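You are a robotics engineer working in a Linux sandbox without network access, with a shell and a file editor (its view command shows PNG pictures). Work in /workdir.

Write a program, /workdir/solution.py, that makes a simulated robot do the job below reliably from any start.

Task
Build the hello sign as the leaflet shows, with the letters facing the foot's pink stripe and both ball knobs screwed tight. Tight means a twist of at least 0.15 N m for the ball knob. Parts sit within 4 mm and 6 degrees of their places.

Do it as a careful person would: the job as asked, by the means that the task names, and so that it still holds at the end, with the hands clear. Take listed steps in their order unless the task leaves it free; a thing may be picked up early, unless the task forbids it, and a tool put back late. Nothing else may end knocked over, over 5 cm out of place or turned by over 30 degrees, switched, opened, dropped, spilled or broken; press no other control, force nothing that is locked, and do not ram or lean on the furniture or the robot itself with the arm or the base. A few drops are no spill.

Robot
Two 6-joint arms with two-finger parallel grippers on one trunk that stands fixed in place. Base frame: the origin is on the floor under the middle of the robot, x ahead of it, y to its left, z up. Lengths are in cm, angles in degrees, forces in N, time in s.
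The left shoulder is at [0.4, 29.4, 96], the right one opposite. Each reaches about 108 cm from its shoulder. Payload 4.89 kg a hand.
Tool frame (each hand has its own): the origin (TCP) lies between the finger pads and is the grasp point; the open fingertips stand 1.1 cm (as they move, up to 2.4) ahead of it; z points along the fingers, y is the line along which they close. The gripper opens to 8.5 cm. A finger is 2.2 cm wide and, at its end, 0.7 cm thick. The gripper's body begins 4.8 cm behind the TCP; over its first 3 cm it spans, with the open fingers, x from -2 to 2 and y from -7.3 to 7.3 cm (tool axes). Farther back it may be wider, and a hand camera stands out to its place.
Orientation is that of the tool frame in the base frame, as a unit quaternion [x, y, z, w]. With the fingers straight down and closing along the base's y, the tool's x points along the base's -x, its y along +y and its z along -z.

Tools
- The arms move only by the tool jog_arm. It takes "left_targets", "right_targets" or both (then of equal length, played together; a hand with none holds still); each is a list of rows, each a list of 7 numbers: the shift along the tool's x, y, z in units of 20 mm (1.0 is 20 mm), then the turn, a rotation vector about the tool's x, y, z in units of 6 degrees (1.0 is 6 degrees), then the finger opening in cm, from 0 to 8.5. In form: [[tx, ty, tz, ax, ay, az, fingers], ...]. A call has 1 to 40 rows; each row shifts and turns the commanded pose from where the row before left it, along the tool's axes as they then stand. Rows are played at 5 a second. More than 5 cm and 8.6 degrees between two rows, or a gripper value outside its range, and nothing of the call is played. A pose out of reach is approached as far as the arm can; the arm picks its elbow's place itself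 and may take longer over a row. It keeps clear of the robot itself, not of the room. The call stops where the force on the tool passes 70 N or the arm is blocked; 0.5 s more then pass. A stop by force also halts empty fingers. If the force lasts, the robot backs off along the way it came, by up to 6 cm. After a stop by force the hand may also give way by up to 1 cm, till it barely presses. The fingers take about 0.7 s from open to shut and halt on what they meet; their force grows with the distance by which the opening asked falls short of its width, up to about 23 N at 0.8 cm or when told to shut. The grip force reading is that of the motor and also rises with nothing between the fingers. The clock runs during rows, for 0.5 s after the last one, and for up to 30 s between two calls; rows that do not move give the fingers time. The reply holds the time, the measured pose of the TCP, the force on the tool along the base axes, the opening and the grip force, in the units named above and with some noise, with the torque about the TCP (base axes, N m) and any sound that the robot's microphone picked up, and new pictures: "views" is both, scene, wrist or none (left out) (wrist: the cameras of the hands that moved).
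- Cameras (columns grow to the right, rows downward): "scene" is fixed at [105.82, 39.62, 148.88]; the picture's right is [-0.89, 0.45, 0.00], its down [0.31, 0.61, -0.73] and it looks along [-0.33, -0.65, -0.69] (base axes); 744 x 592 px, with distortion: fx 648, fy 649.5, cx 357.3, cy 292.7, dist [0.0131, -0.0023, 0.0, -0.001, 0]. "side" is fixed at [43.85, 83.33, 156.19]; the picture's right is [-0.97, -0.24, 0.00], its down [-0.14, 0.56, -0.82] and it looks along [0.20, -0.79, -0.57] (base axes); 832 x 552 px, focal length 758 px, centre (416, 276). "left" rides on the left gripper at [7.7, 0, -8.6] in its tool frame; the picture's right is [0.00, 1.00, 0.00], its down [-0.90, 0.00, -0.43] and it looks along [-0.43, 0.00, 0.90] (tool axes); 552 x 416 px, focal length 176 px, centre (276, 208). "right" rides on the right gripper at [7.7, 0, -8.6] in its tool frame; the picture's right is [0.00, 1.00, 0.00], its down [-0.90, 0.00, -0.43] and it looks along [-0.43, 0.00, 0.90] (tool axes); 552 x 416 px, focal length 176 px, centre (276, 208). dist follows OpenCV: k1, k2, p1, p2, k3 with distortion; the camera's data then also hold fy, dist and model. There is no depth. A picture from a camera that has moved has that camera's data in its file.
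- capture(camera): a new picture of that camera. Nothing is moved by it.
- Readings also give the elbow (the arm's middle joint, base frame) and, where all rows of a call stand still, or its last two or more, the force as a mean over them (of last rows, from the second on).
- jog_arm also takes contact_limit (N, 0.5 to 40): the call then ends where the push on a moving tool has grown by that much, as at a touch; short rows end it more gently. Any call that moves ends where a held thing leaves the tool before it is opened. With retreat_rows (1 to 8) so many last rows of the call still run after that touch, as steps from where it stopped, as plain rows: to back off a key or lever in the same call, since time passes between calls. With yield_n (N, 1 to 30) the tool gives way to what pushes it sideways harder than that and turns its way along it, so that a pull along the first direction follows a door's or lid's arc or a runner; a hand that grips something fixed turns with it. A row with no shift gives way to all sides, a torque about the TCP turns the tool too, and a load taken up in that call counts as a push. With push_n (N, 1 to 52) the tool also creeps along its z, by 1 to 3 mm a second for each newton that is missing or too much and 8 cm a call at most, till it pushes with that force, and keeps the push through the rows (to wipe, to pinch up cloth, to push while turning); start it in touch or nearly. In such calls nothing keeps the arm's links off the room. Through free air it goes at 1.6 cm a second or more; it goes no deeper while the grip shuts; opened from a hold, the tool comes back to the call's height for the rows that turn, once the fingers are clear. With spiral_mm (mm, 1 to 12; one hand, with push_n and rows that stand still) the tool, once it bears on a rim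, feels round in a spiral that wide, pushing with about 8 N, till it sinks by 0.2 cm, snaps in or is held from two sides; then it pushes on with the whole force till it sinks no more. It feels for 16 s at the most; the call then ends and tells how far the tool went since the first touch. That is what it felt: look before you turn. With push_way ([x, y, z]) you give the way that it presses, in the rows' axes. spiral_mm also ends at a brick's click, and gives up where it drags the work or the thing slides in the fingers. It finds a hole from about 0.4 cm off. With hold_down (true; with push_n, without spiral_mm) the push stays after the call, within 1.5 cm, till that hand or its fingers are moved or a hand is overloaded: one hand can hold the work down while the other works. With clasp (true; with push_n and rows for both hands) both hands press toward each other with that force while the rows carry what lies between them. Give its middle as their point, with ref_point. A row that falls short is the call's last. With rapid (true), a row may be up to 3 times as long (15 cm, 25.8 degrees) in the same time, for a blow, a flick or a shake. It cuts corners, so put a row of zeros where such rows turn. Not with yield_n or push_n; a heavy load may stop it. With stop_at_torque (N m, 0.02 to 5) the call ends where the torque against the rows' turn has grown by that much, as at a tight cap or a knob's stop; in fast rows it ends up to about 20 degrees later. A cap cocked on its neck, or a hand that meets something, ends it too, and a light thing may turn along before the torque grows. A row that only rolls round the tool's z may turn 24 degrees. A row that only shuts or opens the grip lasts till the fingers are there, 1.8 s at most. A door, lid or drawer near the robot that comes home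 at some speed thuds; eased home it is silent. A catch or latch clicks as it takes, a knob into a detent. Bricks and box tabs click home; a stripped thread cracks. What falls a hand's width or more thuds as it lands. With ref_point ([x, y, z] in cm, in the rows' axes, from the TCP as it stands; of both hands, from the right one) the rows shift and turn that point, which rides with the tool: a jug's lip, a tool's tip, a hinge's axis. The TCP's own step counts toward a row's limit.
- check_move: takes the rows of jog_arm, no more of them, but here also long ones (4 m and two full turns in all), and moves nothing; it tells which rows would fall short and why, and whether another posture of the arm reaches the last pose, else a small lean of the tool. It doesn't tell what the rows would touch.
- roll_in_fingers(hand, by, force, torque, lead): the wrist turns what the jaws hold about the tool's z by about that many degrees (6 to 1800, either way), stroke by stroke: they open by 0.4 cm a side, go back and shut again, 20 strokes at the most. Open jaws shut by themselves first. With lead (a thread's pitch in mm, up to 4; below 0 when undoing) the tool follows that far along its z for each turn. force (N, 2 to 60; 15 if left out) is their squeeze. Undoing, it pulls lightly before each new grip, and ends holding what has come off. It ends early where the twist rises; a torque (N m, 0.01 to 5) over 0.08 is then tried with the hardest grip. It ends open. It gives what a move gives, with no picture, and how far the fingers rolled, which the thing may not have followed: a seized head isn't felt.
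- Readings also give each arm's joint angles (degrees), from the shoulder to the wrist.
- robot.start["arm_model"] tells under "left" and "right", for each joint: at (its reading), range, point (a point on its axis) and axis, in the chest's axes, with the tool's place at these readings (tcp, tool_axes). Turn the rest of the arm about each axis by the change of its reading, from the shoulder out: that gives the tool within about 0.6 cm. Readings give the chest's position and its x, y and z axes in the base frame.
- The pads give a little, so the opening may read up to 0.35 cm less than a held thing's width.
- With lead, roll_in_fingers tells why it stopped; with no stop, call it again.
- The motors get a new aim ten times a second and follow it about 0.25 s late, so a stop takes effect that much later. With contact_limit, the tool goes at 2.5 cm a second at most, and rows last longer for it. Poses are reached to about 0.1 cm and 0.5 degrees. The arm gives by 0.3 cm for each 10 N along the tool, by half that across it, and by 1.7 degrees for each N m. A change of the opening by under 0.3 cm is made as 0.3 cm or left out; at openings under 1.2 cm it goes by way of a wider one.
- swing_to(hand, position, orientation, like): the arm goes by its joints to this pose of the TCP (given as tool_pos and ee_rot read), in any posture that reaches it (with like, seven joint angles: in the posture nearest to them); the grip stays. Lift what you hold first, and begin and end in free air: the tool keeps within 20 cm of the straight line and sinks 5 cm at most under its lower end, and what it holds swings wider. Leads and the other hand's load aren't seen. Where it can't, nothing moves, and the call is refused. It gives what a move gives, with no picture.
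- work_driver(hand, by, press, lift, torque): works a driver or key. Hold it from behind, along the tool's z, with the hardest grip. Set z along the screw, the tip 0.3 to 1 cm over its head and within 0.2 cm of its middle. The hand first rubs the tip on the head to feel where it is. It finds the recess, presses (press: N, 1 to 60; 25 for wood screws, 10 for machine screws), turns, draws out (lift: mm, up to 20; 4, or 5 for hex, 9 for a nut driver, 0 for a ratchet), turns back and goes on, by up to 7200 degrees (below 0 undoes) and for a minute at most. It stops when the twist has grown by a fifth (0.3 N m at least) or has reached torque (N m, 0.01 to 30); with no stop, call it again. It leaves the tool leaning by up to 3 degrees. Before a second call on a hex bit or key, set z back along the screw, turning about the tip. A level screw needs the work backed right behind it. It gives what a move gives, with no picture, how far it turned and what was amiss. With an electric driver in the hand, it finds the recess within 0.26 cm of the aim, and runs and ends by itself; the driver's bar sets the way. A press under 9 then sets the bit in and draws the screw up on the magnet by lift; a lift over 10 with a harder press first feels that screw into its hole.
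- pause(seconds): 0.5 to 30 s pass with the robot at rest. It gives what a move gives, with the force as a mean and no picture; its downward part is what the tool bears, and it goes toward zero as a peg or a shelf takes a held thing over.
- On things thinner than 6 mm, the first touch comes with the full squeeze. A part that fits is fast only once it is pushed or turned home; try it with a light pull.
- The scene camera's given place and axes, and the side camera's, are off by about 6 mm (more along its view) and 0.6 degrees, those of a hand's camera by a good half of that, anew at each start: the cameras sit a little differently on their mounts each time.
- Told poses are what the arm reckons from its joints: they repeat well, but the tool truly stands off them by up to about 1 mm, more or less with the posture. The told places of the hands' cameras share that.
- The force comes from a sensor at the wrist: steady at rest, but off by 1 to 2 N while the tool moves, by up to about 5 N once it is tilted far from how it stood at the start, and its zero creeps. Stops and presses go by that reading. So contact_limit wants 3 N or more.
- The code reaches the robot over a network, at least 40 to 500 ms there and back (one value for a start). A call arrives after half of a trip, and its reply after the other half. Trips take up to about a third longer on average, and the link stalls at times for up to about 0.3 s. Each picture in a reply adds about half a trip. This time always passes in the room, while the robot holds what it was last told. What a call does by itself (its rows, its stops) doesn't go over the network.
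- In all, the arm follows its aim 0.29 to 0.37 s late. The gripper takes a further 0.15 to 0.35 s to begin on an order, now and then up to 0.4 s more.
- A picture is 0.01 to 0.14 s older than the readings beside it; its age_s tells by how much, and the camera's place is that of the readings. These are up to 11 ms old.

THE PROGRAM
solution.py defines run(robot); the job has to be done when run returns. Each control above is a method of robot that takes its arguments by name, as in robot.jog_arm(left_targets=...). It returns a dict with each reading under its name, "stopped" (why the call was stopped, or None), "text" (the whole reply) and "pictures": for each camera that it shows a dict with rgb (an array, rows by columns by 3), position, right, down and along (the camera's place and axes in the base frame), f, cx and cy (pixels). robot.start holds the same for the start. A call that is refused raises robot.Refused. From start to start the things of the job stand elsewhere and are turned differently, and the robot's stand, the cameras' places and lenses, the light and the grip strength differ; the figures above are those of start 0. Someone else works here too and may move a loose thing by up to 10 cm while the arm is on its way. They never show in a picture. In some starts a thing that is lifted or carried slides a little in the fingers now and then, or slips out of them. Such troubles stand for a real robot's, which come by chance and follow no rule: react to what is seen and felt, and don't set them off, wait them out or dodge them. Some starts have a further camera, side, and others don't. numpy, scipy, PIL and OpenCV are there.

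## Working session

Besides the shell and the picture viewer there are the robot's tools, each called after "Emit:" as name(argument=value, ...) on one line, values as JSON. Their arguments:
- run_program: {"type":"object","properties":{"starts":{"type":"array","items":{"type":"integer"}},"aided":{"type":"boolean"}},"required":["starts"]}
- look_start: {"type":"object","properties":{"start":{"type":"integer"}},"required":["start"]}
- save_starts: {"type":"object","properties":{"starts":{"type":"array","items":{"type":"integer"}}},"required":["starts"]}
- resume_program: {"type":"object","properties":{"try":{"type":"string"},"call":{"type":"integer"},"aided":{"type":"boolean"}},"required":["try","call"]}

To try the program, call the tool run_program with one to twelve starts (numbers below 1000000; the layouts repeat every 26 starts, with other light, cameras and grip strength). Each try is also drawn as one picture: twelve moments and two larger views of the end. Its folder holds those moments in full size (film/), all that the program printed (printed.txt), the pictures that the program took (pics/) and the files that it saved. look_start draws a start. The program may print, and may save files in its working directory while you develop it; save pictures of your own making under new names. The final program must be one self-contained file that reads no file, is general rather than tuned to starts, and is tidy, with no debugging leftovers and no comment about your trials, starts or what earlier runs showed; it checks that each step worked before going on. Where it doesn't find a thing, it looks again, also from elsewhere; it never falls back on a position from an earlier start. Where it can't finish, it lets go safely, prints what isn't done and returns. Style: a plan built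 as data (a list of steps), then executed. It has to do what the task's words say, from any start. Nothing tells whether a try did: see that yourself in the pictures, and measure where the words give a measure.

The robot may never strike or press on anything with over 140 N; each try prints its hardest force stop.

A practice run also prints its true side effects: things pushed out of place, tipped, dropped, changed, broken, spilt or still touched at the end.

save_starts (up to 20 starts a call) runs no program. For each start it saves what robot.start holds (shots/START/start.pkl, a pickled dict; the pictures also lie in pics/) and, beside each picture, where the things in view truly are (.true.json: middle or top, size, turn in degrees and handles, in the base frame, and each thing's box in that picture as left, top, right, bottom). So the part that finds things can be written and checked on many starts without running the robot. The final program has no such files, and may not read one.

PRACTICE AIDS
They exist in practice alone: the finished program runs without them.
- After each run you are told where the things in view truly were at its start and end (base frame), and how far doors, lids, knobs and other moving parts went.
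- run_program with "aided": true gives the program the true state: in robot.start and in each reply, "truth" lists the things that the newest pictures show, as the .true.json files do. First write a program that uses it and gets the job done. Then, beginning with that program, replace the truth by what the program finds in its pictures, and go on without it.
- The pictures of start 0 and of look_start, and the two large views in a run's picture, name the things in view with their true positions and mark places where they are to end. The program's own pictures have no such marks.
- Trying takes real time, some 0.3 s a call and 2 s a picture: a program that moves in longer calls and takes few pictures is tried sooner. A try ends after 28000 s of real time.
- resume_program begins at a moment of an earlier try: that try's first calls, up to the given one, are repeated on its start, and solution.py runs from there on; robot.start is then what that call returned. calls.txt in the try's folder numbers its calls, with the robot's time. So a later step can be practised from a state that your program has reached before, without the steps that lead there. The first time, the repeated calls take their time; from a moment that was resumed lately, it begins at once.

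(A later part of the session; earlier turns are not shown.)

```bash
cd /workdir && cat dev/a_geom.py dev/b_arm.py dev/c_kit.py
```

```text
"""Builds the HELLO sign.

Lengths are in cm and angles in degrees. A pose is a 4 x 4 matrix in the base frame.
"""
import collections
import contextlib
import functools
import itertools
from dataclasses import astuple, dataclass, field

import cv2
import numpy as np
from scipy.ndimage import map_coordinates
from scipy.spatial import ConvexHull
from scipy.spatial.transform import Rotation


# ---------------------------------------------------------------- geometry

X, Y, Z = np.eye(3)


def unit(v):
    v = np.asarray(v, float)
    return v / np.maximum(np.linalg.norm(v, axis=-1, keepdims=True), 1e-12)


def pose(place=(0, 0, 0), axes=None):
    place = np.asarray(place, float)
    axes = np.eye(3) if axes is None else np.asarray(axes, float)
    out = np.zeros(np.broadcast_shapes(place.shape[:-1], axes.shape[:-2]) + (4, 4))
    out[..., :3, :3], out[..., :3, 3], out[..., 3, 3] = axes, place, 1
    return out


def shift(x=0.0, y=0.0, z=0.0):
    return pose(np.stack(np.broadcast_arrays(x, y, z), -1))


def turn(axis, degrees):
    vectors = np.radians(np.asarray(degrees, float))[..., None] * unit(axis)
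    axes = Rotation.from_rotvec(vectors.reshape(-1, 3)).as_matrix()
    return pose(axes=axes.reshape(vectors.shape + (3,)))


def aimed(place, z, y):
    """The pose at a place whose z is as given and whose y is as near as can be to the one given."""
    z = unit(z)
    x = unit(np.cross(y, z))
    return pose(place, np.stack(np.broadcast_arrays(x, np.cross(z, x), z), -1))


def inverse(frame):
    axes = np.swapaxes(frame[..., :3, :3], -1, -2)
    return pose(-(axes @ frame[..., :3, 3:])[..., 0], axes)


def carry(frame, points):
    return np.asarray(points, float) @ np.swapaxes(frame[..., :3, :3], -1, -2) + frame[..., None, :3, 3]


def twisted(frame, twist):
    """The frame shifted and turned along its own axes by six numbers (cm, radians)."""
    return frame @ pose(twist[:3], Rotation.from_rotvec(twist[3:]).as_matrix())


def twist_between(a, b):
    step = inverse(a) @ b
    return np.r_[step[:3, 3], Rotation.from_matrix(step[:3, :3]).as_rotvec()]


def apart(a, b):
    """Distance (cm) and angle (degrees) between two poses."""
    twist = twist_between(a, b)
    return np.linalg.norm(twist[:3]), np.degrees(np.linalg.norm(twist[3:]))


def between(a, b, count):
    """Poses along the straight way from a (left out) to b."""
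    share = np.arange(1, count + 1)[:, None] / count
    twist = twist_between(a, b)
    return a @ pose(share * twist[:3], Rotation.from_rotvec(share * twist[3:]).as_matrix())


def heading(direction):
    return np.degrees(np.arctan2(direction[1], direction[0]))


def grid(xs, ys, z=0.0):
    return np.stack(np.broadcast_arrays(np.asarray(xs, float)[:, None], ys, z), -1)


@dataclass
class Boxes:
    """Oriented boxes: their poses and half sizes."""
    frames: np.ndarray
    halves: np.ndarray

    @staticmethod
    def spanning(*spans):
        """Upright boxes, each given as (x0, x1, y0, y1, z0, z1)."""
        spans = np.array(spans, float).reshape(-1, 3, 2)
        return Boxes(pose(spans.mean(2)), np.abs(spans[..., 1] - spans[..., 0]) / 2)

    @staticmethod
    def joined(groups):
        groups = [Boxes.spanning(), *groups]
        return Boxes(np.concatenate([g.frames for g in groups]), np.concatenate([g.halves for g in groups]))

    def at(self, frame):
        return Boxes(frame @ self.frames, self.halves)

    def grown(self, by):
        return Boxes(self.frames, np.maximum(self.halves + by, 1e-3))

    def only(self, which):
        return Boxes(self.frames[which], self.halves[which])

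    def corners(self):
        signs = np.array(list(itertools.product((-1, 1), repeat=3)))
        return carry(self.frames, self.halves[:, None] * signs).reshape(-1, 3)

    def local(self, points):
        axes = self.frames[:, :3, :3]
        offsets = np.einsum("kij,ki->kj", axes, self.frames[:, :3, 3])
        flat = points.reshape(-1, 3) @ axes.transpose(1, 0, 2).reshape(3, -1)
        return flat.reshape(points.shape[:-1] + offsets.shape) - offsets

    def distances(self, points):
        """Distance from each point to each box; 0 inside."""
        beyond = np.maximum(np.abs(self.local(points)) - self.halves, 0)
        return np.sqrt(np.einsum("...i,...i->...", beyond, beyond))

    def hide(self, eye, points):
        """Which of a list of points have a box between them and the eye. A box round the eye hides nothing."""
        rays, starts = points - eye, self.local(eye)
        along = unit(rays) @ (self.frames[:, :3, 3] - eye).T
        n, k = np.nonzero(along * np.abs(along) > (starts ** 2).sum(1) - (self.halves ** 2).sum(1))
        way = np.einsum("nij,ni->nj", self.frames[k, :3, :3], rays[n])
        way = np.where(np.abs(way) < 1e-9, 1e-9, way)
        middle, spread = -starts[k] / way, self.halves[k] / np.abs(way)
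        enter, leave = (middle - spread).max(1), (middle + spread).min(1)
        return np.bincount(n[(enter < leave) & (enter < 1) & (enter > 0)], minlength=len(points)) > 0


NOTHING = Boxes.spanning()


def separation(frames_a, halves_a, frames_b, halves_b):
    """The widest gap between paired boxes along any separating axis; negative where they overlap."""
    back = np.swapaxes(frames_a[:, :3, :3], 1, 2)
    axes = back @ frames_b[:, :3, :3]
    offset = (back @ (frames_b[:, :3, 3:] - frames_a[:, :3, 3:]))[..., 0]
    size = np.abs(axes)
    gap_a = np.abs(offset) - halves_a - np.einsum("nij,nj->ni", size, halves_b)
    gap_b = np.abs(np.einsum("nij,ni->nj", axes, offset)) - halves_b - np.einsum("nij,ni->nj", size, halves_a)
    one, two = [1, 2, 0], [2, 0, 1]
    across = (np.abs(offset[:, two, None] * axes[:, one] - offset[:, one, None] * axes[:, two])
              - halves_a[:, one, None] * size[:, two] - halves_a[:, two, None] * size[:, one]
              - halves_b[:, None, one] * size[:, :, two] - halves_b[:, None, two] * size[:, :, one])
    length = np.sqrt(np.maximum(1 - axes ** 2, 1e-12))
    gap_c = np.where(length > 0.05, across / length, -np.inf)
    return np.maximum(np.maximum(gap_a.max(1), gap_b.max(1)), gap_c.max((1, 2)))


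def clearance(frames, halves, obstacles, enough):
    """For each of many sets of boxes, how far it stays from the obstacles, up to `enough`."""
    halves = np.broadcast_to(halves, frames.shape[:2] + (3,))
    result = np.full(len(frames), float(enough))
    if not frames.size or not len(obstacles.frames):
        return result
    centres, radii = frames[..., :3, 3], np.linalg.norm(halves, axis=-1)
    middle = centres.mean(1)
    extent = (np.linalg.norm(centres - middle[:, None], axis=-1) + radii).max(1)
    sets, others = np.nonzero(obstacles.distances(middle) < extent[:, None] + enough)
    for first in range(0, len(sets), 20000):
        n, k = sets[first:first + 20000], others[first:first + 20000]
        local = (centres[n] - obstacles.frames[k, None, :3, 3]) @ obstacles.frames[k, :3, :3]
        beyond = np.maximum(np.abs(local) - obstacles.halves[k, None], 0)
        pair, m = np.nonzero(np.einsum("...i,...i->...", beyond, beyond) < (radii[n] + enough) ** 2)
        n, k = n[pair], k[pair]
        np.minimum.at(result, n, separation(frames[n, m], halves[n, m], obstacles.frames[k], obstacles.halves[k]))
    return result


# ---------------------------------------------------------------- the robot's build

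UPPER_ARM, FOREARM, WRIST_ASIDE, WRIST_ON, HAND_LENGTH = 42.5, 39.2, 13.4, 10.0, 24.2
JOINT_LOW = np.array([-165, -90, 11, -60, 18, -173.5])
JOINT_HIGH = np.array([165, 105, 158, 268, 162, 173.5])
JOINT_SWEEP = np.radians([85, 85, 55, 30, 27, 12])
TOOL_AT_ZERO = pose(axes=[[-1, 0, 0], [0, 0, 1], [0, 1, 0]])
CAMERA_IN_TOOL = aimed((7.7, 0, -8.6), (-0.43, 0, 0.903), (-0.903, 0, -0.43))
WIDEST = 8.5
ARM_BALLS = [np.array(balls, float) for balls in (
    [(0, 13.8, z, 7.5) for z in (-27, -18, -9, 0)] + [(0, 7, 0, 7.0), (0, 0.7, 0, 7.0)],
    [(0, 0.7, z, 6.8) for z in (-31, -25, -19, -14, -9, -4.5, 0)] + [(0, 8, 0, 4.7)],
    [(x, 0, 0, 4.7) for x in (-12, -8, -4)],
    [(0, 0, z, 4.5) for z in (-26.3, -22, -18, -15)])]
ARM_RADII = np.concatenate(ARM_BALLS)[:, 3]
FOREARM_BALLS = slice(0, 14)
HAND_MARGINS = np.array([0.1] * 2 + [0.15] * 2 + [0.3] * 9)[:, None]


class Linkage:
    """One arm's kinematics, elbow up and wrist outward. The left arm is the right one's mirror image."""

    def __init__(self, side, start):
        self.side = side
        self.base = np.add(start["chest position"], start["arm_model"][side]["point"][0])
        hand = 1 if side == "right" else -1
        self.mirror = pose(self.base, np.diag([1, hand, 1]))
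        self.unmirror = np.diag([1.0, hand, 1, 1])

    def links(self, joints):
        """The frames of the turret, the elbow, the forearm's end and the wrist, and the tool's pose."""
        q = np.moveaxis(np.asarray(joints, float), -1, 0)
        turret = self.mirror @ turn(Z, q[0])
        elbow = turret @ turn(Y, q[1]) @ shift(z=UPPER_ARM)
        end = elbow @ turn(Y, q[2]) @ shift(z=FOREARM)
        wrist = end @ turn(Y, -q[3]) @ shift(WRIST_ON, WRIST_ASIDE)
        tool = wrist @ turn(X, -q[4]) @ turn(Y, q[5]) @ TOOL_AT_ZERO @ shift(z=HAND_LENGTH) @ self.unmirror
        return turret, elbow, end, wrist, tool

    def tool(self, joints):
        return self.links(joints)[-1]

    def solve(self, tools):
        """Joint angles for tool poses, and whether each pose is within reach."""
        local = inverse(self.mirror) @ tools @ self.unmirror
        wrist = local[..., :3, 3] - HAND_LENGTH * local[..., :3, 2]
        out = np.sqrt(np.maximum(wrist[..., 0] ** 2 + wrist[..., 1] ** 2 - WRIST_ASIDE ** 2, 1e-9))
        swing = np.arctan2(wrist[..., 1], wrist[..., 0]) - np.arctan2(WRIST_ASIDE, out)
        m = turn(Z, -np.degrees(swing)) @ local @ inverse(TOOL_AT_ZERO)
        pitch = np.arctan2(-m[..., 0, 1], -m[..., 2, 1])
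        bend = np.arccos(np.clip(m[..., 1, 1], -1, 1))
        roll = np.arctan2(-m[..., 1, 0], m[..., 1, 2])
        far, high = out - WRIST_ON * np.cos(pitch), wrist[..., 2] + WRIST_ON * np.sin(pitch)
        cosine = (far ** 2 + high ** 2 - UPPER_ARM ** 2 - FOREARM ** 2) / (2 * UPPER_ARM * FOREARM)
        elbow = np.arccos(np.clip(cosine, -1, 1))
        shoulder = np.arctan2(far, high) - np.arctan2(FOREARM * np.sin(elbow), UPPER_ARM + FOREARM * np.cos(elbow))
        joints = np.degrees(np.stack([swing, shoulder, elbow, shoulder + elbow - pitch, bend, roll], -1))
        joints[..., 3] = (joints[..., 3] + 76) % 360 - 76
        return joints, ((joints >= JOINT_LOW) & (joints <= JOINT_HIGH)).all(-1)

    def balls(self, links):
        """The middles of the balls that stand for the arm."""
        return np.concatenate([carry(frame, balls[:, :3]) for frame, balls in zip(links[1:], ARM_BALLS)], -2)

    def boxes(self, joints, gap):
        """The whole arm and its hand as boxes."""
        links = self.links(joints)
        turret, elbow = links[0][:3, 3], links[1][:3, 3]
        upper_arm = np.linspace(turret, elbow, 6) + 13.8 * links[0][:3, 1]
        middles, radii = np.vstack([self.balls(links), upper_arm]), np.r_[ARM_RADII, [6.5] * 6]
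        return Boxes.joined([Boxes(pose(middles), np.outer(radii, [0.9] * 3)),
                             hand_shape(round(float(gap), 1)).grown(0.1).at(links[-1])])


def fingertip(gap):
    """How far the fingertips stand ahead of the TCP at an opening."""
    return np.sqrt(5.7 ** 2 - (np.asarray(gap) / 2 - 0.55) ** 2) - 3.27


@functools.lru_cache(None)
def hand_shape(gap):
    """The hand as boxes in the tool frame; the pads come first."""
    tip, inner = float(fingertip(gap)), gap / 2
    spans = [(1.1, 0.7, 3.75, 0.0), (0.8, 1.25, 4.2, 0.7), (1.4, 3.1, 5.4, 3.8)]
    fingers = Boxes.spanning(*[(-x, x, side * inner, side * (inner + y), tip - back, tip - front)
                               for x, y, back, front in spans for side in (-1, 1)])
    ends = np.array([(0, inner + 2.5, tip - 5), (0, min(5.9 + 0.15 * gap, 6.6), -6.2 - 0.29 * gap)])
    ends = np.array([ends * (1, -1, 1), ends])
    along = ends[:, 1] - ends[:, 0]
    levers = Boxes(aimed(ends.mean(1), along, X), np.tile([0.6, 1.4, np.linalg.norm(along[0]) / 2 + 0.5], (2, 1)))
    body = Boxes.spanning((-1.95, 1.95, -inner - 1.6, inner + 1.6, -6.5, tip - 4.1), (-2, 2, -6.4, 6.4, -9.7, -6.0),
                          (-3.75, 3.75, -3.9, 3.9, -14, -7.9), (-5.6, -3, -1.8, 1.8, -12, -8),
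                          (3.7, 9.9, -1.3, 1.3, -12.4, -8.1))
    return Boxes.joined([fingers, levers, body])


# ---------------------------------------------------------------- the kit

HUES = {  # how a colour differs from the table's: direction and its spread, least and most strength
    "table": (0, 999, -1, 0.14), "white": (-135, 45, 0.13, 0.75), "pale": (80, 45, 0.1, 0.55), "brown": (35, 30, 0.22, 1.15),
    "gold": (76, 19, 0.36, 9), "orange": (25, 19, 0.62, 9), "pink": (-37, 20, 0.38, 1.8), "red": (-10, 16, 0.75, 9),
    "teal": (-172, 19, 0.65, 9), "blue": (-130, 20, 0.5, 9), "purple": (-78, 21, 0.45, 9), "green": (160, 40, 0.2, 1.3)}
SHADES = {  # how a patch differs from what is round it: weights of its red, green, blue and weakest channel
    "bright": (0.67, 0.67, 0.67, 0), "dark": (-0.67, -0.67, -0.67, 0), "whiter": (0, 0, 0, 1.3),
    "yellower": (0, 1.3, -1.3, 0), "redder": (2, -2, 0, 0)}
COLOURS = [*HUES, *SHADES]


def slab(*span):
    return Boxes.spanning(span).corners()


def rings(place, *levels):
    """Points on circles round an upright line, each given by its height and radius."""
    return np.vstack([place + Z * z + 1.01 * radius * turn(Z, np.arange(0, 360, 22.5))[:, :3, 0] for z, radius in levels])


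class Look:
    """What a thing looks like: convex patches, each of one colour. The first one's is the thing's own."""

    def __init__(self, *patches):
        self.colour = COLOURS.index(patches[0][0])
        self.colours = np.array([COLOURS.index(colour) for colour, _ in patches])
        self.middles = np.array([points.mean(0) for _, points in patches])
        hulls = [ConvexHull(points) for _, points in patches]
        planes = [np.unique(hull.equations.round(5), axis=0) for hull in hulls]
        self.planes, self.firsts = np.vstack(planes), np.cumsum([0, *map(len, planes)])[:-1]
        samples = []
        for number, hull in enumerate(hulls):
            for face, corner in zip(*np.nonzero(hull.neighbors > np.arange(hull.nsimplex)[:, None])):
                normals = hull.equations[[face, hull.neighbors[face, corner]], :3]
                a, b = hull.points[np.delete(hull.simplices[face], corner)]
                count = int(min(np.linalg.norm(b - a) / 0.3, 40)) + 1
                if normals[0] @ normals[1] < 0.9999 and np.linalg.norm(b - a) > 0.06:
                    samples += [(a + (b - a) * (n + 0.5) / count, (b - a) / count, normals, number) for n in range(count)]
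        self.points, self.steps, self.normals, self.patches = map(np.array, zip(*samples))

    def outline(self, eye):
        """The samples that lie on the patches' outlines as seen from a place, and that the thing itself leaves free."""
        front = np.einsum("nki,ni->nk", self.normals, eye - self.points) > 0
        rim = np.flatnonzero(front[:, 0] != front[:, 1])
        slope = (self.points[rim] - eye) @ self.planes[:, :3].T
        share = -(self.planes @ (*eye, 1) + 0.004) / np.where(slope == 0, 1e-9, slope)
        enter = np.maximum.reduceat(np.where(slope < 0, share, -np.inf), self.firsts, 1)
        leave = np.minimum.reduceat(np.where(slope < 0, np.inf, share), self.firsts, 1)
        alike = self.colours[self.patches[rim], None] == self.colours
        return rim[~((enter < leave) & (leave > 0) & (alike | (enter < 1))).any(1)]


@dataclass
class Grasps:
    """Ways to hold a part: the tool's pose in the part's frame, the width held, and how little it is liked."""
    tools: np.ndarray
    widths: np.ndarray
    costs: np.ndarray

    @staticmethod
    def joined(groups):
        return Grasps(*(np.concatenate(column) for column in zip(*map(astuple, groups))))


def pinches(points, across, width, inward, angles, beyond, cost=0.0):
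    """Grasps that close along `across`, come along `inward` turned by each angle, and pass each point by `beyond`."""
    tools, costs = [], []
    for point, angle, side in itertools.product(points, angles, (1, -1)):
        way = turn(across, angle)[:3, :3] @ inward
        depth, aside = beyond(angle) if callable(beyond) else (beyond, 0)
        tools.append(aimed(point + way * (depth - fingertip(width)) + aside * np.cross(across, way), way, side * across))
        costs.append(cost(angle) if callable(cost) else cost)
    return Grasps(np.array(tools), np.full(len(tools), width), np.array(costs, float))


def down_to(floor):
    """How far slanted pads pass a point, and stand aside of it, to cover it best with a corner `floor` beyond it."""
    def beyond(angle):
        sine, cosine = abs(np.sin(np.radians(angle))), np.cos(np.radians(angle))
        edge = min(1.1, floor / (2 * sine + 1e-9))
        return (floor - edge * sine) / cosine, np.sign(angle) * (1.1 - edge)
    return beyond


def by_slant(per_degree, straight=0.0):
    return lambda angle: straight + per_degree * abs(angle)


@dataclass(eq=False)
class Kind:
    """A sort of thing.

    `alike` are the turns that leave it the same, `twins` those that leave its outline the same; `rests` are the ways
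    to set it down on the table, and `lies` the ways in which it may be found there. `telltale` is the place that tells
    the twins apart, and `face` the side from which that is seen best.
    """
    name: str
    boxes: Boxes
    look: Look
    grasps: Grasps = None
    alike: np.ndarray = field(default_factory=lambda: np.eye(4)[None])
    twins: np.ndarray = field(default_factory=lambda: np.eye(4)[None])
    rests: tuple = ()
    lies: tuple = (np.eye(4),)
    telltale: tuple = None
    face: tuple = (0, 0, 0)

    def __post_init__(self):
        self.middle = self.boxes.frames[0, :3, 3]
        self.box_colours = [self.look.colour, self.look.colours[-1] if "tulip" in self.name else self.look.colour]
        self.telltale = self.middle if self.telltale is None else self.telltale
        if self.grasps is not None and np.abs(self.boxes.corners()).max() > 3:    # long enough to meet the hand
            hands = [hand_shape(width + 0.2).at(tool) for tool, width in zip(self.grasps.tools, self.grasps.widths)]
            room = clearance(np.array([hand.frames for hand in hands]), np.array([hand.halves for hand in hands]),
                             self.boxes, 1)
            self.grasps = Grasps(*(column[room > 0.05] for column in astuple(self.grasps)))


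SLANTS = (-60, -45, -30, -15, 0, 15, 30, 45, 60)
ANY_TURN = turn(Z, np.arange(0, 360, 15))
HALF_TURN = turn(Z, [0, 180])
FLIPS = np.concatenate([HALF_TURN, turn(X, 180) @ HALF_TURN])
TABLE_TOP = 74.0

TABLE = Kind("table", Boxes.spanning((0, 70, 0, 200, -5, 0)),
             Look(*[(colour, slab(0, 65, 0, 130, -0.01, 0)) for colour in ("table", "bright")]))

BOARD = turn(Y, 30)
LEAFLET = Kind("leaflet", Boxes.spanning((-0.2, 6, -21.2, 21.2, 0, 30.2)).at(BOARD),
               Look(("white", carry(BOARD, slab(0, 0.05, -21, 21, 0, 29.7)))))

FOOT = Kind(
    "foot", Boxes.spanning((-10, 10, -4, 4, 0, 4)),
    Look(("white", slab(-10, 10, -4, 4, 0, 4)), ("bright", slab(-10, 10, -4, 4, 3.99, 4.01)),
         ("redder", slab(-6, 6, -4.02, -4, 1.65, 2.35)),
         *[("dark", slab(x - 1.03, x + 1.03, -1.23, 1.23, 4.01, 4.02)) for x in (-4, 4)],
         *[("dark", rings((x, y, 0), (4.01, 0.34), (4.02, 0.34))) for x, y in ((-8, 2.1), (-8, -2.1), (8, 0))]),
    Grasps.joined([pinches([(x, 0, 2.6)], Y, 8.0, -Z, SLANTS[1:-1], 0.8, abs(x)) for x in (-1.5, 0, 1.5)]),
    twins=HALF_TURN)

BLOCK_HOLES = (-2.75, 2.75)
BLOCK = Kind(
    "tulip block", Boxes.spanning((-10.8, 10.8, -2.5, 2.5, 0, 3.2)),
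    Look(("pale", slab(-10.8, 10.8, -2.5, 2.5, 0, 3.2)), ("bright", slab(-10.8, 10.8, -2.5, 2.5, 3.19, 3.21)),
         *[("dark", rings((x, 0, 0), (3.21, 0.34), (3.22, 0.34))) for x in BLOCK_HOLES]),
    alike=HALF_TURN)

HOLDER = Kind(
    "tile holder", Boxes.spanning((-11, 11, -4.4, 4.4, 0, 1.0), *[
        (x - 1.0, x + 1.0, y - 0.6, y + 0.6, 1.0, 2.3) for x in np.arange(-2, 3) * 4.6 for y in (-3.8, 3.8)]),
    Look(("pale", slab(-11, 11, -4.4, 4.4, 0, 1.0)), ("bright", slab(-11, 11, -4.4, 4.4, 0.99, 1.01))),
    alike=HALF_TURN)

LYING_POST = shift(z=[1, 1.2, 1, 1.2]) @ turn(Y, 90) @ turn(Z, [0, 90, 180, 270]) @ shift(z=-12)
POST = Kind(
    "post", Boxes.spanning((-1, 1, -1.2, 1.2, 0, 22.5), (-0.6, -0.1, -0.25, 0.25, 22.5, 24.7)),
    Look(("brown", slab(-1, 0.25, -1.2, 1.2, 0, 22.5)),
         *[("brown", slab(0.2, 1, 0.4 * side, 1.2 * side, 0, 22.5)) for side in (-1, 1)],
         ("yellower", rings((-0.35, 0, 0), (22.5, 0.26), (24.6, 0.26)))),
    Grasps.joined(
        [pinches([(0, 0, z)], X, 2.0, side * Y, SLANTS, down_to(0.95), abs(z - 14) / 12)
         for z in (6, 10, 14, 17, 20) for side in (1, -1)]
        + [pinches([(0, 0, z)], Y, 2.4, side * X, SLANTS, down_to(0.75), abs(z - 14) / 12)
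           for z in (6, 10, 14, 19) for side in (1, -1)]
        + [pinches([(0, 0, 21.3)], Y, 2.4, -Z, (-30, -15, 0, 15, 30), 0.5)]),
    twins=shift(z=11.25) @ FLIPS @ shift(z=-11.25),
    rests=(*LYING_POST, np.eye(4)),
    lies=(shift(z=1.2) @ turn(X, 90) @ shift(z=-11.25), shift(z=1) @ turn(Y, 90) @ shift(z=-11.25)),
    telltale=(-0.35, 0, 23), face=(0, 0, 0.4))

TILE_RESTS = (shift(z=1.9), shift(z=0.6) @ turn(X, -90), shift(z=0.75) @ turn(X, 90))
TILE_GRASPS = Grasps.joined(
    [pinches([(0, -0.1, 0.6)], Y, 1.4, -Z, SLANTS, lambda angle: (1 - 0.015 * abs(angle), 0), by_slant(0.03)),
     pinches([(0, -0.1, -0.6)], Y, 1.4, Z, SLANTS, lambda angle: (1 - 0.015 * abs(angle), 0), 1.0),
     pinches([(1.0, -0.1, 0)], Y, 1.4, -X, (-45, -30, 0, 30, 45), 0.7, 1.0),
     pinches([(-1.0, -0.1, 0)], Y, 1.4, X, (-45, -30, 0, 30, 45), 0.7, 1.0),
     pinches([(2.3, -0.1, 1.0)], Y, 1.4, -Z, (38, 48), 0.8, 2.5),
     pinches([(-2.3, -0.1, 1.0)], Y, 1.4, -Z, (-38, -48), 0.8, 2.5),
     pinches([(0, 0, 0)], X, 7.4, Y, SLANTS, down_to(0.45), 1.5),
     pinches([(0, 0, 0)], X, 7.4, -Y, SLANTS, down_to(0.45), 1.5),
     pinches([(0, 0, 0)], X, 7.4, -Z, (-15, 0, 15), 0.3, 1.5),
     pinches([(0, 0, 0)], Z, 3.8, Y, SLANTS, down_to(0.45), 1.0),
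     pinches([(0, 0, 0)], Z, 3.8, -Y, SLANTS, down_to(0.45), 1.0)])


def tile(letter, colour, strokes, symmetric=False):
    """A letter tile; each stroke of its letter is given by its corners (x, z)."""
    return Kind(
        f"letter {letter}", Boxes.spanning((-2.9, 2.9, -0.8, 0.6, -1.9, 1.9), (-3.7, 3.7, -0.33, 0.33, -1.9, 1.9)),
        Look((colour, slab(-2.9, 2.9, -0.6, 0.6, -1.9, 1.9)), (colour, slab(-3.7, 3.7, -0.33, 0.33, -1.9, 1.9)),
             *[("whiter", np.array([(x, y, z) for x, z in stroke for y in (-0.8, -0.6)])) for stroke in strokes]),
        TILE_GRASPS, twins=HALF_TURN if symmetric else FLIPS, rests=TILE_RESTS,
        lies=TILE_RESTS[:2], face=(0, -1, 0))


def bar(x0, x1, z0, z1):
    return list(itertools.product((x0, x1), (z0, z1)))


STEM, BASE = bar(-1.08, -0.46, -1.35, 1.35), bar(-0.5, 1.05, -1.35, -0.74)
TILE_H = tile("H", "pink", [STEM, bar(0.46, 1.08, -1.35, 1.35), bar(-0.5, 0.5, -0.3, 0.3)], symmetric=True)
TILE_E = tile("E", "teal", [STEM, BASE, bar(-0.5, 1.05, 0.74, 1.35), bar(-0.5, 0.75, -0.3, 0.3)])
TILE_L = tile("L", "blue", [STEM, BASE])
TILE_O = tile("O", "orange", [[turn(Z, angle + end)[:2, 0] * size for end in (-24, 24)
                               for size in ((0.66, 0.8), (1.3, 1.44))] for angle in range(0, 360, 45)], symmetric=True)

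RAIL = Kind(
    "rail", Boxes.spanning((-6, 6, -1.3, 1.3, -0.6, 0.6)),
    Look(("brown", slab(-6, 6, -1.3, 1.3, -0.6, 0.6)), ("dark", slab(-0.62, 0.62, -0.5, 0.5, 0.6, 0.61)),
         *[("dark", rings((x, 0, 0), (0.6, 0.35), (0.61, 0.35))) for x in (-4.35, 4.35)]),
    Grasps.joined([pinches([(x, 0, 0)], Y, 2.6, -Z, SLANTS[1:-1], down_to(0.4), by_slant(0.02, abs(x) / 3))
                   for x in (-4.5, -2.5, 0, 2.5, 4.5)]),
    alike=HALF_TURN, rests=(shift(z=0.6),), lies=(shift(z=0.6), shift(z=1.3) @ turn(X, 90)))

KNOB_RESTS = (shift(z=1.35) @ turn(Y, -75), shift(z=1.9))
KNOB_UP = KNOB_RESTS[0][2, :3]
KNOB = Kind(
    "knob", Boxes.spanning((-1, 1, -1, 1, -1, 1), (-0.7, 0.7, -0.7, 0.7, -1.9, 0)),
    Look(("gold", rings(0, *[(1.35 * np.sin(a), 1.35 * np.cos(a)) for a in np.radians(np.arange(-60, 81, 20))])),
         ("gold", rings(0, (-1.9, 0.9), (-0.9, 0.9)))),
    Grasps.joined([pinches([(0, 0, 0)], Y, 2.7, -Z, np.arange(0, 76, 12.5), 0.6)]
                  + [pinches([(0, 0, 0)], unit(Y + skew * Z), 2.7, unit(skew * Y - Z), (50, 75), 0.6, 0.8)
                     for skew in (-0.2, 0.2)]
                  + [pinches([-0.3 * np.sign(across[2]) * across], across, 3.3, -KNOB_UP, (-57, -47, -35, 0, 35, 47, 57), 0.5, 30)
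                     for across in turn(KNOB_UP, [30, 54, 78, 102, 126, 150])[:, :3, 1]]),
    alike=ANY_TURN, twins=turn(KNOB_UP, np.arange(0, 360, 30)), rests=KNOB_RESTS, lies=KNOB_RESTS)

LOBE = np.vstack([carry(shift(0.8, 0, 3.5) @ turn(X, 90), rings(0, (-0.6, 1), (0.6, 1))), slab(0, 0.2, -0.6, 0.6, 1.3, 2)])
FLAT_HEART = shift(z=0.7) @ turn(X, 90) @ shift(z=-3)
HEART = Kind(
    "heart", Boxes.spanning((-1.8, 1.8, -0.6, 0.6, 1.1, 4.5), (-0.6, 0.6, -0.5, 0.5, 0, 1.1)),
    Look(("red", LOBE), ("red", LOBE * (-1, 1, 1)), ("red", slab(-1.1, 1.1, -0.8, 0.8, 1.1, 1.3))),
    Grasps.joined([pinches([(0, 0, 3.2)], Y, 1.2, -Z, np.arange(-60, 61, 7.5), 0.7, by_slant(0.02)),
                   pinches([(0, 0, 3.4)], X, 3.6, -Z, np.arange(-60, 61, 7.5), 0.7, 1.0),
                   pinches([(0, 0, 3.5)], X, 3.6, Y, SLANTS, down_to(0.5), 2.0),
                   pinches([(0, 0, 2.25)], Z, 4.5, Y, SLANTS, down_to(0.5), 2.0)]),
    alike=HALF_TURN, rests=(FLAT_HEART, np.eye(4)), lies=(shift(z=2.1), FLAT_HEART))


def tulip(name, colour, length):
    head = length - 1.2
    lying = shift(z=1.2) @ turn(Y, 90 - np.degrees(0.9 / head)) @ shift(z=-head)
    return Kind(
        f"{name} tulip", Boxes.spanning((-1.2, 1.2, -1.2, 1.2, head - 1.2, length), (-0.3, 0.3, -0.3, 0.3, 0, head)),
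        Look((colour, rings(Z * length, (-3.1, 0.35), (-2.35, 0.95), (-1.3, 1.05), (0, 0.85))),
             ("green", rings(0, (0, 0.3), (length - 3.1, 0.3)))),
        Grasps.joined([pinches([(0, 0, head - 3.9)], Y, 0.6, -Z, (45, 60, 75), 0.8),
                       pinches([(0, 0, head)], Y, 2.4, -Z, SLANTS[4:], 0.8, 1.5),
                       pinches([(0, 0, head)], Y, 2.4, -X, SLANTS, down_to(0.85), 2.0),
                       pinches([(0, 0, head - 3.9)], Y, 0.6, -X, SLANTS, down_to(0.6), 2.5)]),
        alike=ANY_TURN, rests=(lying,), lies=(shift(z=0.6), lying))


TULIPS = RED_TULIP, PURPLE_TULIP, YELLOW_TULIP = (
    tulip("red", "red", 15.4), tulip("purple", "purple", 12.9), tulip("yellow", "gold", 10.4))
TILES = (TILE_H, TILE_E, TILE_L, TILE_O)
PARTS = (POST, *TILES, RAIL, KNOB, HEART, *TULIPS)
```

```bash
cd /workdir && cat dev/d_plan.py
```

```text
# ---------------------------------------------------------------- planning

PLAY = 1.2          # the fingers open this much wider than what they take
RUN_IN = 4.5        # length of the straight way in to a grasp and out of it
ROOMY = 1.5         # clearance that is kept in free travel
REGRASP = 6.0       # cost of setting a part down and taking it anew
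ROLL = (-0.6, 3.0, 1.3)     # a fingertip that rolls a knob: where it starts, how far it goes, how far the knob goes


@dataclass
class Stance:
    """A pose in which a part stands by itself, and how far it has to rise from there to be well free.

    `host` is the thing that it is plugged into, if any, and `slant` how far the hand may lean there.
    """
    pose: np.ndarray
    rise: float = 1.0
    cost: float = 0.0
    host: object = None
    slant: float = 80.0


class Planner:
    def __init__(self, linkage):
        self.linkage = linkage
        self.random = np.random.default_rng(1)

    def slack(self, joints, gap, obstacles, load=None, enough=ROOMY):
        """How much room each posture leaves round the arm, the hand and what it holds, up to `enough`."""
        if len(joints) > 2000:
            return np.concatenate([self.slack(some, gap, obstacles, load, enough) for some in np.array_split(joints, 8)])
        links = self.linkage.links(joints)
        tools, balls = links[-1], self.linkage.balls(links)
        hand = hand_shape(round(float(gap), 1)).grown(HAND_MARGINS)
        boxes = hand if load is None else Boxes.joined([hand, load])
        room = clearance(tools[:, None] @ boxes.frames, boxes.halves, obstacles, enough)
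        room = np.minimum(room, (obstacles.distances(balls).min(-1) - ARM_RADII).min(-1) - 0.5)
        own = boxes.distances(carry(inverse(tools), balls[:, FOREARM_BALLS])).min(-1)
        return np.minimum(room, (own - ARM_RADII[FOREARM_BALLS]).min(-1) - 0.5)

    def strain(self, joints):
        """How awkward postures are: stretched out, or near a wrist's limit."""
        return (np.maximum(30 - joints[..., 2], 0) / 15 + np.maximum(np.abs(joints[..., 4] - 90) - 45, 0) / 25
                + np.maximum(np.abs(joints[..., 5]) - 150, 0) / 20)

    def rate(self, tools, widths, openings, rise, obstacles):
        """The cost of having the hand at each pose: it comes in open, shuts and rises. Infinite where it cannot."""
        stops = np.array([tools, tools @ shift(z=-RUN_IN / 2), tools @ shift(z=-RUN_IN), shift(z=rise) @ tools])
        joints, reached = self.linkage.solve(stops)
        fine = reached.all(0) & (np.abs(joints - joints[0]).max((0, 2)) < 70)
        room = np.where(fine, ROOMY, -1.0)
        for stop, gaps in ((0, openings), (2, openings), (1, openings), (0, widths), (3, widths)):
            for gap in np.unique(gaps[room > 0]):
                some = np.flatnonzero((gaps == gap) & (room > 0))
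                room[some] = np.minimum(room[some], self.slack(joints[stop, some], gap, obstacles, enough=1.0))
        slant = np.degrees(np.arccos(np.clip(-tools[:, 2, 2], -1, 1)))
        cost = self.strain(joints[0]) + (slant / 55) ** 2 + 1.5 * (1 - room) ** 2
        return np.where(room > 0, cost, np.inf)

    def keeps_off(self, kind, poses, tools):
        """Whether the arm itself stays clear of a part while the hand comes in to it and holds it."""
        joints = self.linkage.solve(np.array([tools, tools @ shift(z=-RUN_IN)]))[0]
        balls = carry(inverse(poses), self.linkage.balls(self.linkage.links(joints)))
        return (kind.boxes.distances(balls).min(-1) - ARM_RADII).min((0, 2)) > 0.7

    def path(self, start, goal, gap, obstacles, load=None, allowed=None):
        """Postures that lead from one to another clear of everything, or None. `allowed` vets the tool's poses."""
        ends = np.array([start, goal])
        for roomy, growth, rounds in ((3.0, 0.12, 16), (1.6, 0.05, 30), (0.8, 0.01, 80)):
            spare = np.minimum(self.slack(ends, gap, obstacles, load, roomy), roomy) - 0.1

            def free(joints):
                away = np.linalg.norm((joints[:, None] - ends) * JOINT_SWEEP, axis=-1)
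                needed = np.minimum((spare + growth * away).min(1), roomy - 0.1)
                fine = self.slack(joints, gap, obstacles, load, roomy) >= needed
                return fine if allowed is None else fine & allowed(self.linkage.tool(joints))

            way = self.connect(ends, free, rounds)
            if way is not None:
                return self.shortened(way, free)
        return None

    @staticmethod
    def advance(starts, goals, free, stride=1.0):
        """The share of each straight way that is free."""
        counts = (np.linalg.norm((goals - starts) * JOINT_SWEEP, axis=-1) / stride).astype(int) + 1
        done, going = np.zeros(len(starts), int), np.arange(len(starts))
        while len(going):
            steps = np.minimum(done[going, None] + np.arange(1, max(64 // len(going), 6) + 1), counts[going, None])
            joints = starts[going, None] + (steps / counts[going, None])[..., None] * (goals - starts)[going, None]
            fine = np.logical_and.accumulate(free(joints.reshape(-1, 6)).reshape(steps.shape), 1)
            done[going] = np.maximum(done[going], (steps * fine).max(1))
            going = going[fine[:, -1] & (done[going] < counts[going])]
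        return done / counts

    def connect(self, ends, free, rounds):
        """Grows a tree of free ways from each end till the two meet."""
        nodes, parents, sides = ends, np.array([-1, -1]), np.array([0, 1])

        def grow(side, targets):
            nonlocal nodes, parents, sides
            own = np.flatnonzero(sides == side)
            near = own[np.linalg.norm((nodes[own] - targets[:, None]) * JOINT_SWEEP, axis=-1).argmin(1)]
            share = self.advance(nodes[near], targets, free)
            kept = np.flatnonzero(share > 0)
            reached = nodes[near] + share[:, None] * (targets - nodes[near])
            nodes, parents = np.vstack([nodes, reached[kept]]), np.r_[parents, near[kept]]
            sides = np.r_[sides, np.full(len(kept), side)]
            return len(nodes) - len(kept) + np.arange(len(kept)), kept, share[kept]

        def lineage(node):
            return [] if node < 0 else [nodes[node], *lineage(parents[node])]

        fresh = np.array([1])
        for number in range(rounds):
            side = number % 2
            if len(fresh):
                added, kept, share = grow(side, nodes[fresh])
                if (share == 1).any():
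                    ways = [np.array(lineage(a)[:0:-1] + lineage(b))
                            for a, b in zip(added[share == 1], fresh[kept[share == 1]])]
                    way = min(ways, key=lambda w: np.linalg.norm(np.diff(w, axis=0) * JOINT_SWEEP, axis=-1).sum())
                    return way[::-1] if side else way
            fresh = grow(side, self.detours(nodes[sides == side], nodes[sides != side]))[0]
        return None

    def detours(self, near, far, count=20):
        """Random postures round and above some others, some of them part of the way to further ones."""
        near, far = self.random.choice(near, count), self.random.choice(far, count)
        tools = self.linkage.tool(near + np.clip(self.random.uniform(-1, 0.7, (count, 1)), 0, 1) * (far - near))
        spread = self.random.uniform(3, 16, (count, 1))
        step = spread * (self.random.uniform(0, 1, (count, 1)) * Z + self.random.normal(0, 0.4, (count, 3))
                         - self.random.uniform(0, 0.5, (count, 1)) * tools[:, :3, 2])
        sway = Rotation.from_rotvec(spread / 70 * self.random.normal(0, 1, (count, 3))).as_matrix()
        joints, reached = self.linkage.solve(pose(step) @ tools @ pose(axes=sway))
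        return np.vstack([joints[reached], far[:1]])

    def shortened(self, way, free):
        """Cuts the corners of a way where that is free."""
        for _ in range(2 if len(way) > 2 else 0):
            dense = np.vstack([np.linspace(a, b, 3, endpoint=False) for a, b in zip(way, way[1:])] + [way[-1:]])[::-1]
            kept = [0]
            while kept[-1] < len(dense) - 1:
                later = dense[kept[-1] + 1:]
                share = self.advance(np.broadcast_to(dense[kept[-1]], later.shape), later, free)
                kept.append(kept[-1] + 1 + np.flatnonzero(share == 1).max(initial=0))
            way = dense[kept]
        return way

    def prices(self, kind, stances, obstacles, wanted=True, askew=False, grasps=None):
        """For each stance and grasp: the least cost, the part's pose with it, and how much wider the fingers open."""
        grasps = grasps or kind.grasps
        poses = np.array([stance.pose for stance in stances])[:, None, None] @ kind.alike[:, None]
        wider = np.zeros((len(kind.alike), len(grasps.widths)))
        if askew:
            poses, wider = yielding(kind, poses[0], obstacles)
        tools = poses @ grasps.tools
        worth = wanted & (-tools[..., 2, 2] > np.cos(np.radians(stances[0].slant))) & (grasps.widths + wider <= 8)
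        stance, like, grasp = np.nonzero(worth)
        rises, costs = np.array([(s.rise, s.cost) for s in stances])[stance].T
        widths, extra = grasps.widths[grasp], wider[like, grasp]
        table = np.full(worth.shape, np.inf)
        table[worth] = (self.rate(tools[worth], widths, np.minimum(widths + PLAY + extra, WIDEST), rises, obstacles)
                        + costs + 4 * np.sqrt(extra))
        fine = np.isfinite(table)
        if kind in (POST, *TULIPS) and fine.any():
            table[fine] += np.where(self.keeps_off(kind, (tools @ inverse(grasps.tools))[fine], tools[fine]), 0, np.inf)
        best = table.argmin(1)
        chosen = np.take_along_axis(tools, best[:, None, :, None, None], 1)[:, 0]
        return table.min(1), chosen @ inverse(grasps.tools), np.take_along_axis(wider, best, 0)

    def moves(self, kind, start, goals, stopovers, now, then=None):
        """Next moves that lead a part to one of its goals among the obstacles of `now`, the best first.

        `stopovers` gives the stances where it may be set down on the way. With `then`, the part only goes to a
        stopover for now, and the last move is to be made among those obstacles.
        """
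        placing, place_poses, _ = self.prices(kind, goals, then or now)
        placing = placing + kind.grasps.costs
        finish, moves = placing.min(0), []
        if not np.isfinite(finish).any():
            return []
        if then is None:
            taking, take_poses, _ = self.prices(kind, [start], now, np.isfinite(finish))
            moves = [Move(taking[0, g] + finish[g], g, take_poses[0, g], 0.0, goals[k], place_poses[k, g], True)
                     for g, k in enumerate(placing.argmin(0)) if np.isfinite(taking[0, g] + finish[g])]
        if kind.rests and min((move.cost for move in moves), default=np.inf) > REGRASP:
            moves += self.moves_by_way_of(kind, start, stopovers(), finish, now, then)
        return sorted(moves, key=lambda move: move.cost)

    def moves_by_way_of(self, kind, start, stances, finish, now, then):
        if not stances:
            return []
        taking, take_poses, wider = (column[0] for column in self.prices(kind, [start], now, askew=True))
        if not np.isfinite(taking).any():
            return []
        carrying = 0.3 * kind.grasps.costs
        wanted = (taking + carrying < (taking + carrying).min() + 8) | np.isfinite(finish)
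        setting, set_poses, _ = self.prices(kind, stances, now, wanted)
        last = setting if then is None else self.prices(kind, stances, then, np.isfinite(finish))[0]
        onward = (last + finish).min(1)
        at_once = np.array([then is None or stance.host is None for stance in stances])
        if not np.isfinite(taking + setting + onward[:, None])[at_once].any():
            setting, set_poses, _ = self.prices(kind, stances, now, np.isfinite(taking) | (carrying < 2))
            for _ in range(2):
                via = (setting + carrying + REGRASP + onward[:, None]).min(0)
                onward = np.minimum(onward, (setting + via).min(1))
        onward[~at_once] = np.inf
        total = taking + carrying + setting + REGRASP + onward[:, None]
        return [Move(total[k, g], g, take_poses[g], wider[g], stances[k], set_poses[k, g], False)
                for k, g in zip(*np.unravel_index(np.argsort(total, axis=None)[:40], total.shape))
                if np.isfinite(total[k, g])]

    def drags(self, kind, frame, shifts, obstacles, middle):
        """Drags that make a part easier to take, or else bring it nearer the work's middle, the best first."""
        body = kind.boxes.only([0]).at(frame)
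        lengthwise = body.halves * (body.halves > 5)
        spots = np.unique(carry(body.frames[0], lengthwise * [[-0.7], [0], [0.7]]), axis=0)
        surface = carry(frame, kind.look.points)
        spots[:, 2] = [surface[np.linalg.norm((surface - spot)[:, :2], axis=1) < 2.2, 2].max() for spot in spots]
        tools = touches(spots)
        costs = np.linalg.norm((tools[:, :3, 3] - body.frames[0, :3, 3])[:, :2], axis=1) / 4
        costs += self.rate(tools, 0 * costs, 0 * costs, 1.0, obstacles)
        best = np.argsort(costs)[:min(np.isfinite(costs).sum(), 400)]
        if not len(best):
            return
        ease = np.array([np.exp(-self.prices(kind, [Stance(there)], obstacles, askew=True)[0] / 2).sum()
                         + np.exp(-7 - np.linalg.norm(Thing(kind, there).middle - middle) / 5)
                         for there in (frame, *pose(shifts) @ frame)])
        topples = (kind is RAIL) * (np.abs(unit(shifts) @ frame[:3, 2]) > 0.9)
        gains = (ease[1:] + topples) / (1 + np.linalg.norm(shifts, axis=1) / 20) - 1.2 * ease[0]
        for step in shifts[np.argsort(-gains)[:(gains > 0).sum()]]:
            start, stroke, step = np.outer(ROLL, unit(step)) if kind is KNOB else (0 * step, step, step)
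            cost = costs[best] + sum(self.rate(pose(start + share * stroke) @ tools[best], 0 * best, 0 * best, 1.0,
                                               obstacles) for share in (0, 0.5, 1))
            if np.isfinite(cost).any():
                yield Drag(pose(start) @ tools[best[cost.argmin()]], stroke, pose(step) @ frame)


def touches(spots):
    """Poses in which the lowest edge of the shut fingertips rests on one of some spots."""
    turns = (turn(Z, np.arange(0, 360, 7.5))[:, None, None] @ turn(Y, np.arange(180, 105, -5))[:, None]
             @ turn(Z, [0, 90, 180, 270])).reshape(-1, 4, 4)
    edges = np.sign(turns[:, 2, :3].round(6)) * (-1.1, -0.7, -fingertip(0))
    return (pose(spots)[:, None] @ turns @ pose(-edges)).reshape(-1, 4, 4)


@dataclass
class Move:
    """Taking a part with one grasp and setting it somewhere."""
    cost: float
    grasp: int
    source: np.ndarray
    wider: float
    stance: Stance
    target: np.ndarray
    last: bool


@dataclass
class Drag:
    """A stroke of the shut fingers that slides a part toward a target."""
    tool: np.ndarray
    stroke: np.ndarray
    target: np.ndarray


def yielding(kind, likes, obstacles):
    """The poses that a part takes on when fingers shut on it askew, and how much wider they open for that.

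    Both are given for each way and each grasp. A lying post rolls between the fingers, and flat sides turn to the pads.
    """
    widths = kind.grasps.widths
    poses, wider = [np.broadcast_to(like, kind.grasps.tools.shape) for like in likes], [0 * widths] * len(likes)
    for like in likes if kind in (RAIL, *TILES) else ():
        tools = like @ kind.grasps.tools
        pivots = (tools @ shift(z=fingertip(widths) - 0.6))[:, :3, 3]
        for angle in (-50, -40, -30, -15, 15, 30, 40, 50):
            poses.append(pose(pivots) @ turn(Z, angle) @ pose(-pivots) @ like)
            room = clearance((shift(z=0.3) @ poses[-1])[:, None] @ kind.boxes.frames, kind.boxes.halves, obstacles, 1)
            span = (widths + 2.2 * np.sin(np.radians(abs(angle)))) / np.cos(np.radians(angle))
            wider.append(np.where((room > 0.25) & (np.abs(tools[:, 2, 1]) < 0.1), (span - widths).round(1), WIDEST))
    for angle in (-24, -16, -8, 8, 16, 24) if kind is POST else ():
        rolled = likes[0, 0] @ turn(Z, angle)
        upward = max((side * rolled[:3, axis] for axis in (0, 1) for side in (1, -1)), key=lambda way: way[2])
        poses.append(np.broadcast_to(pose(upward * abs(angle) / 26) @ rolled, poses[0].shape))
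        wider.append(0 * widths + round(abs(angle) / 50, 1))
    return np.array(poses)[None], np.array(wider)
```

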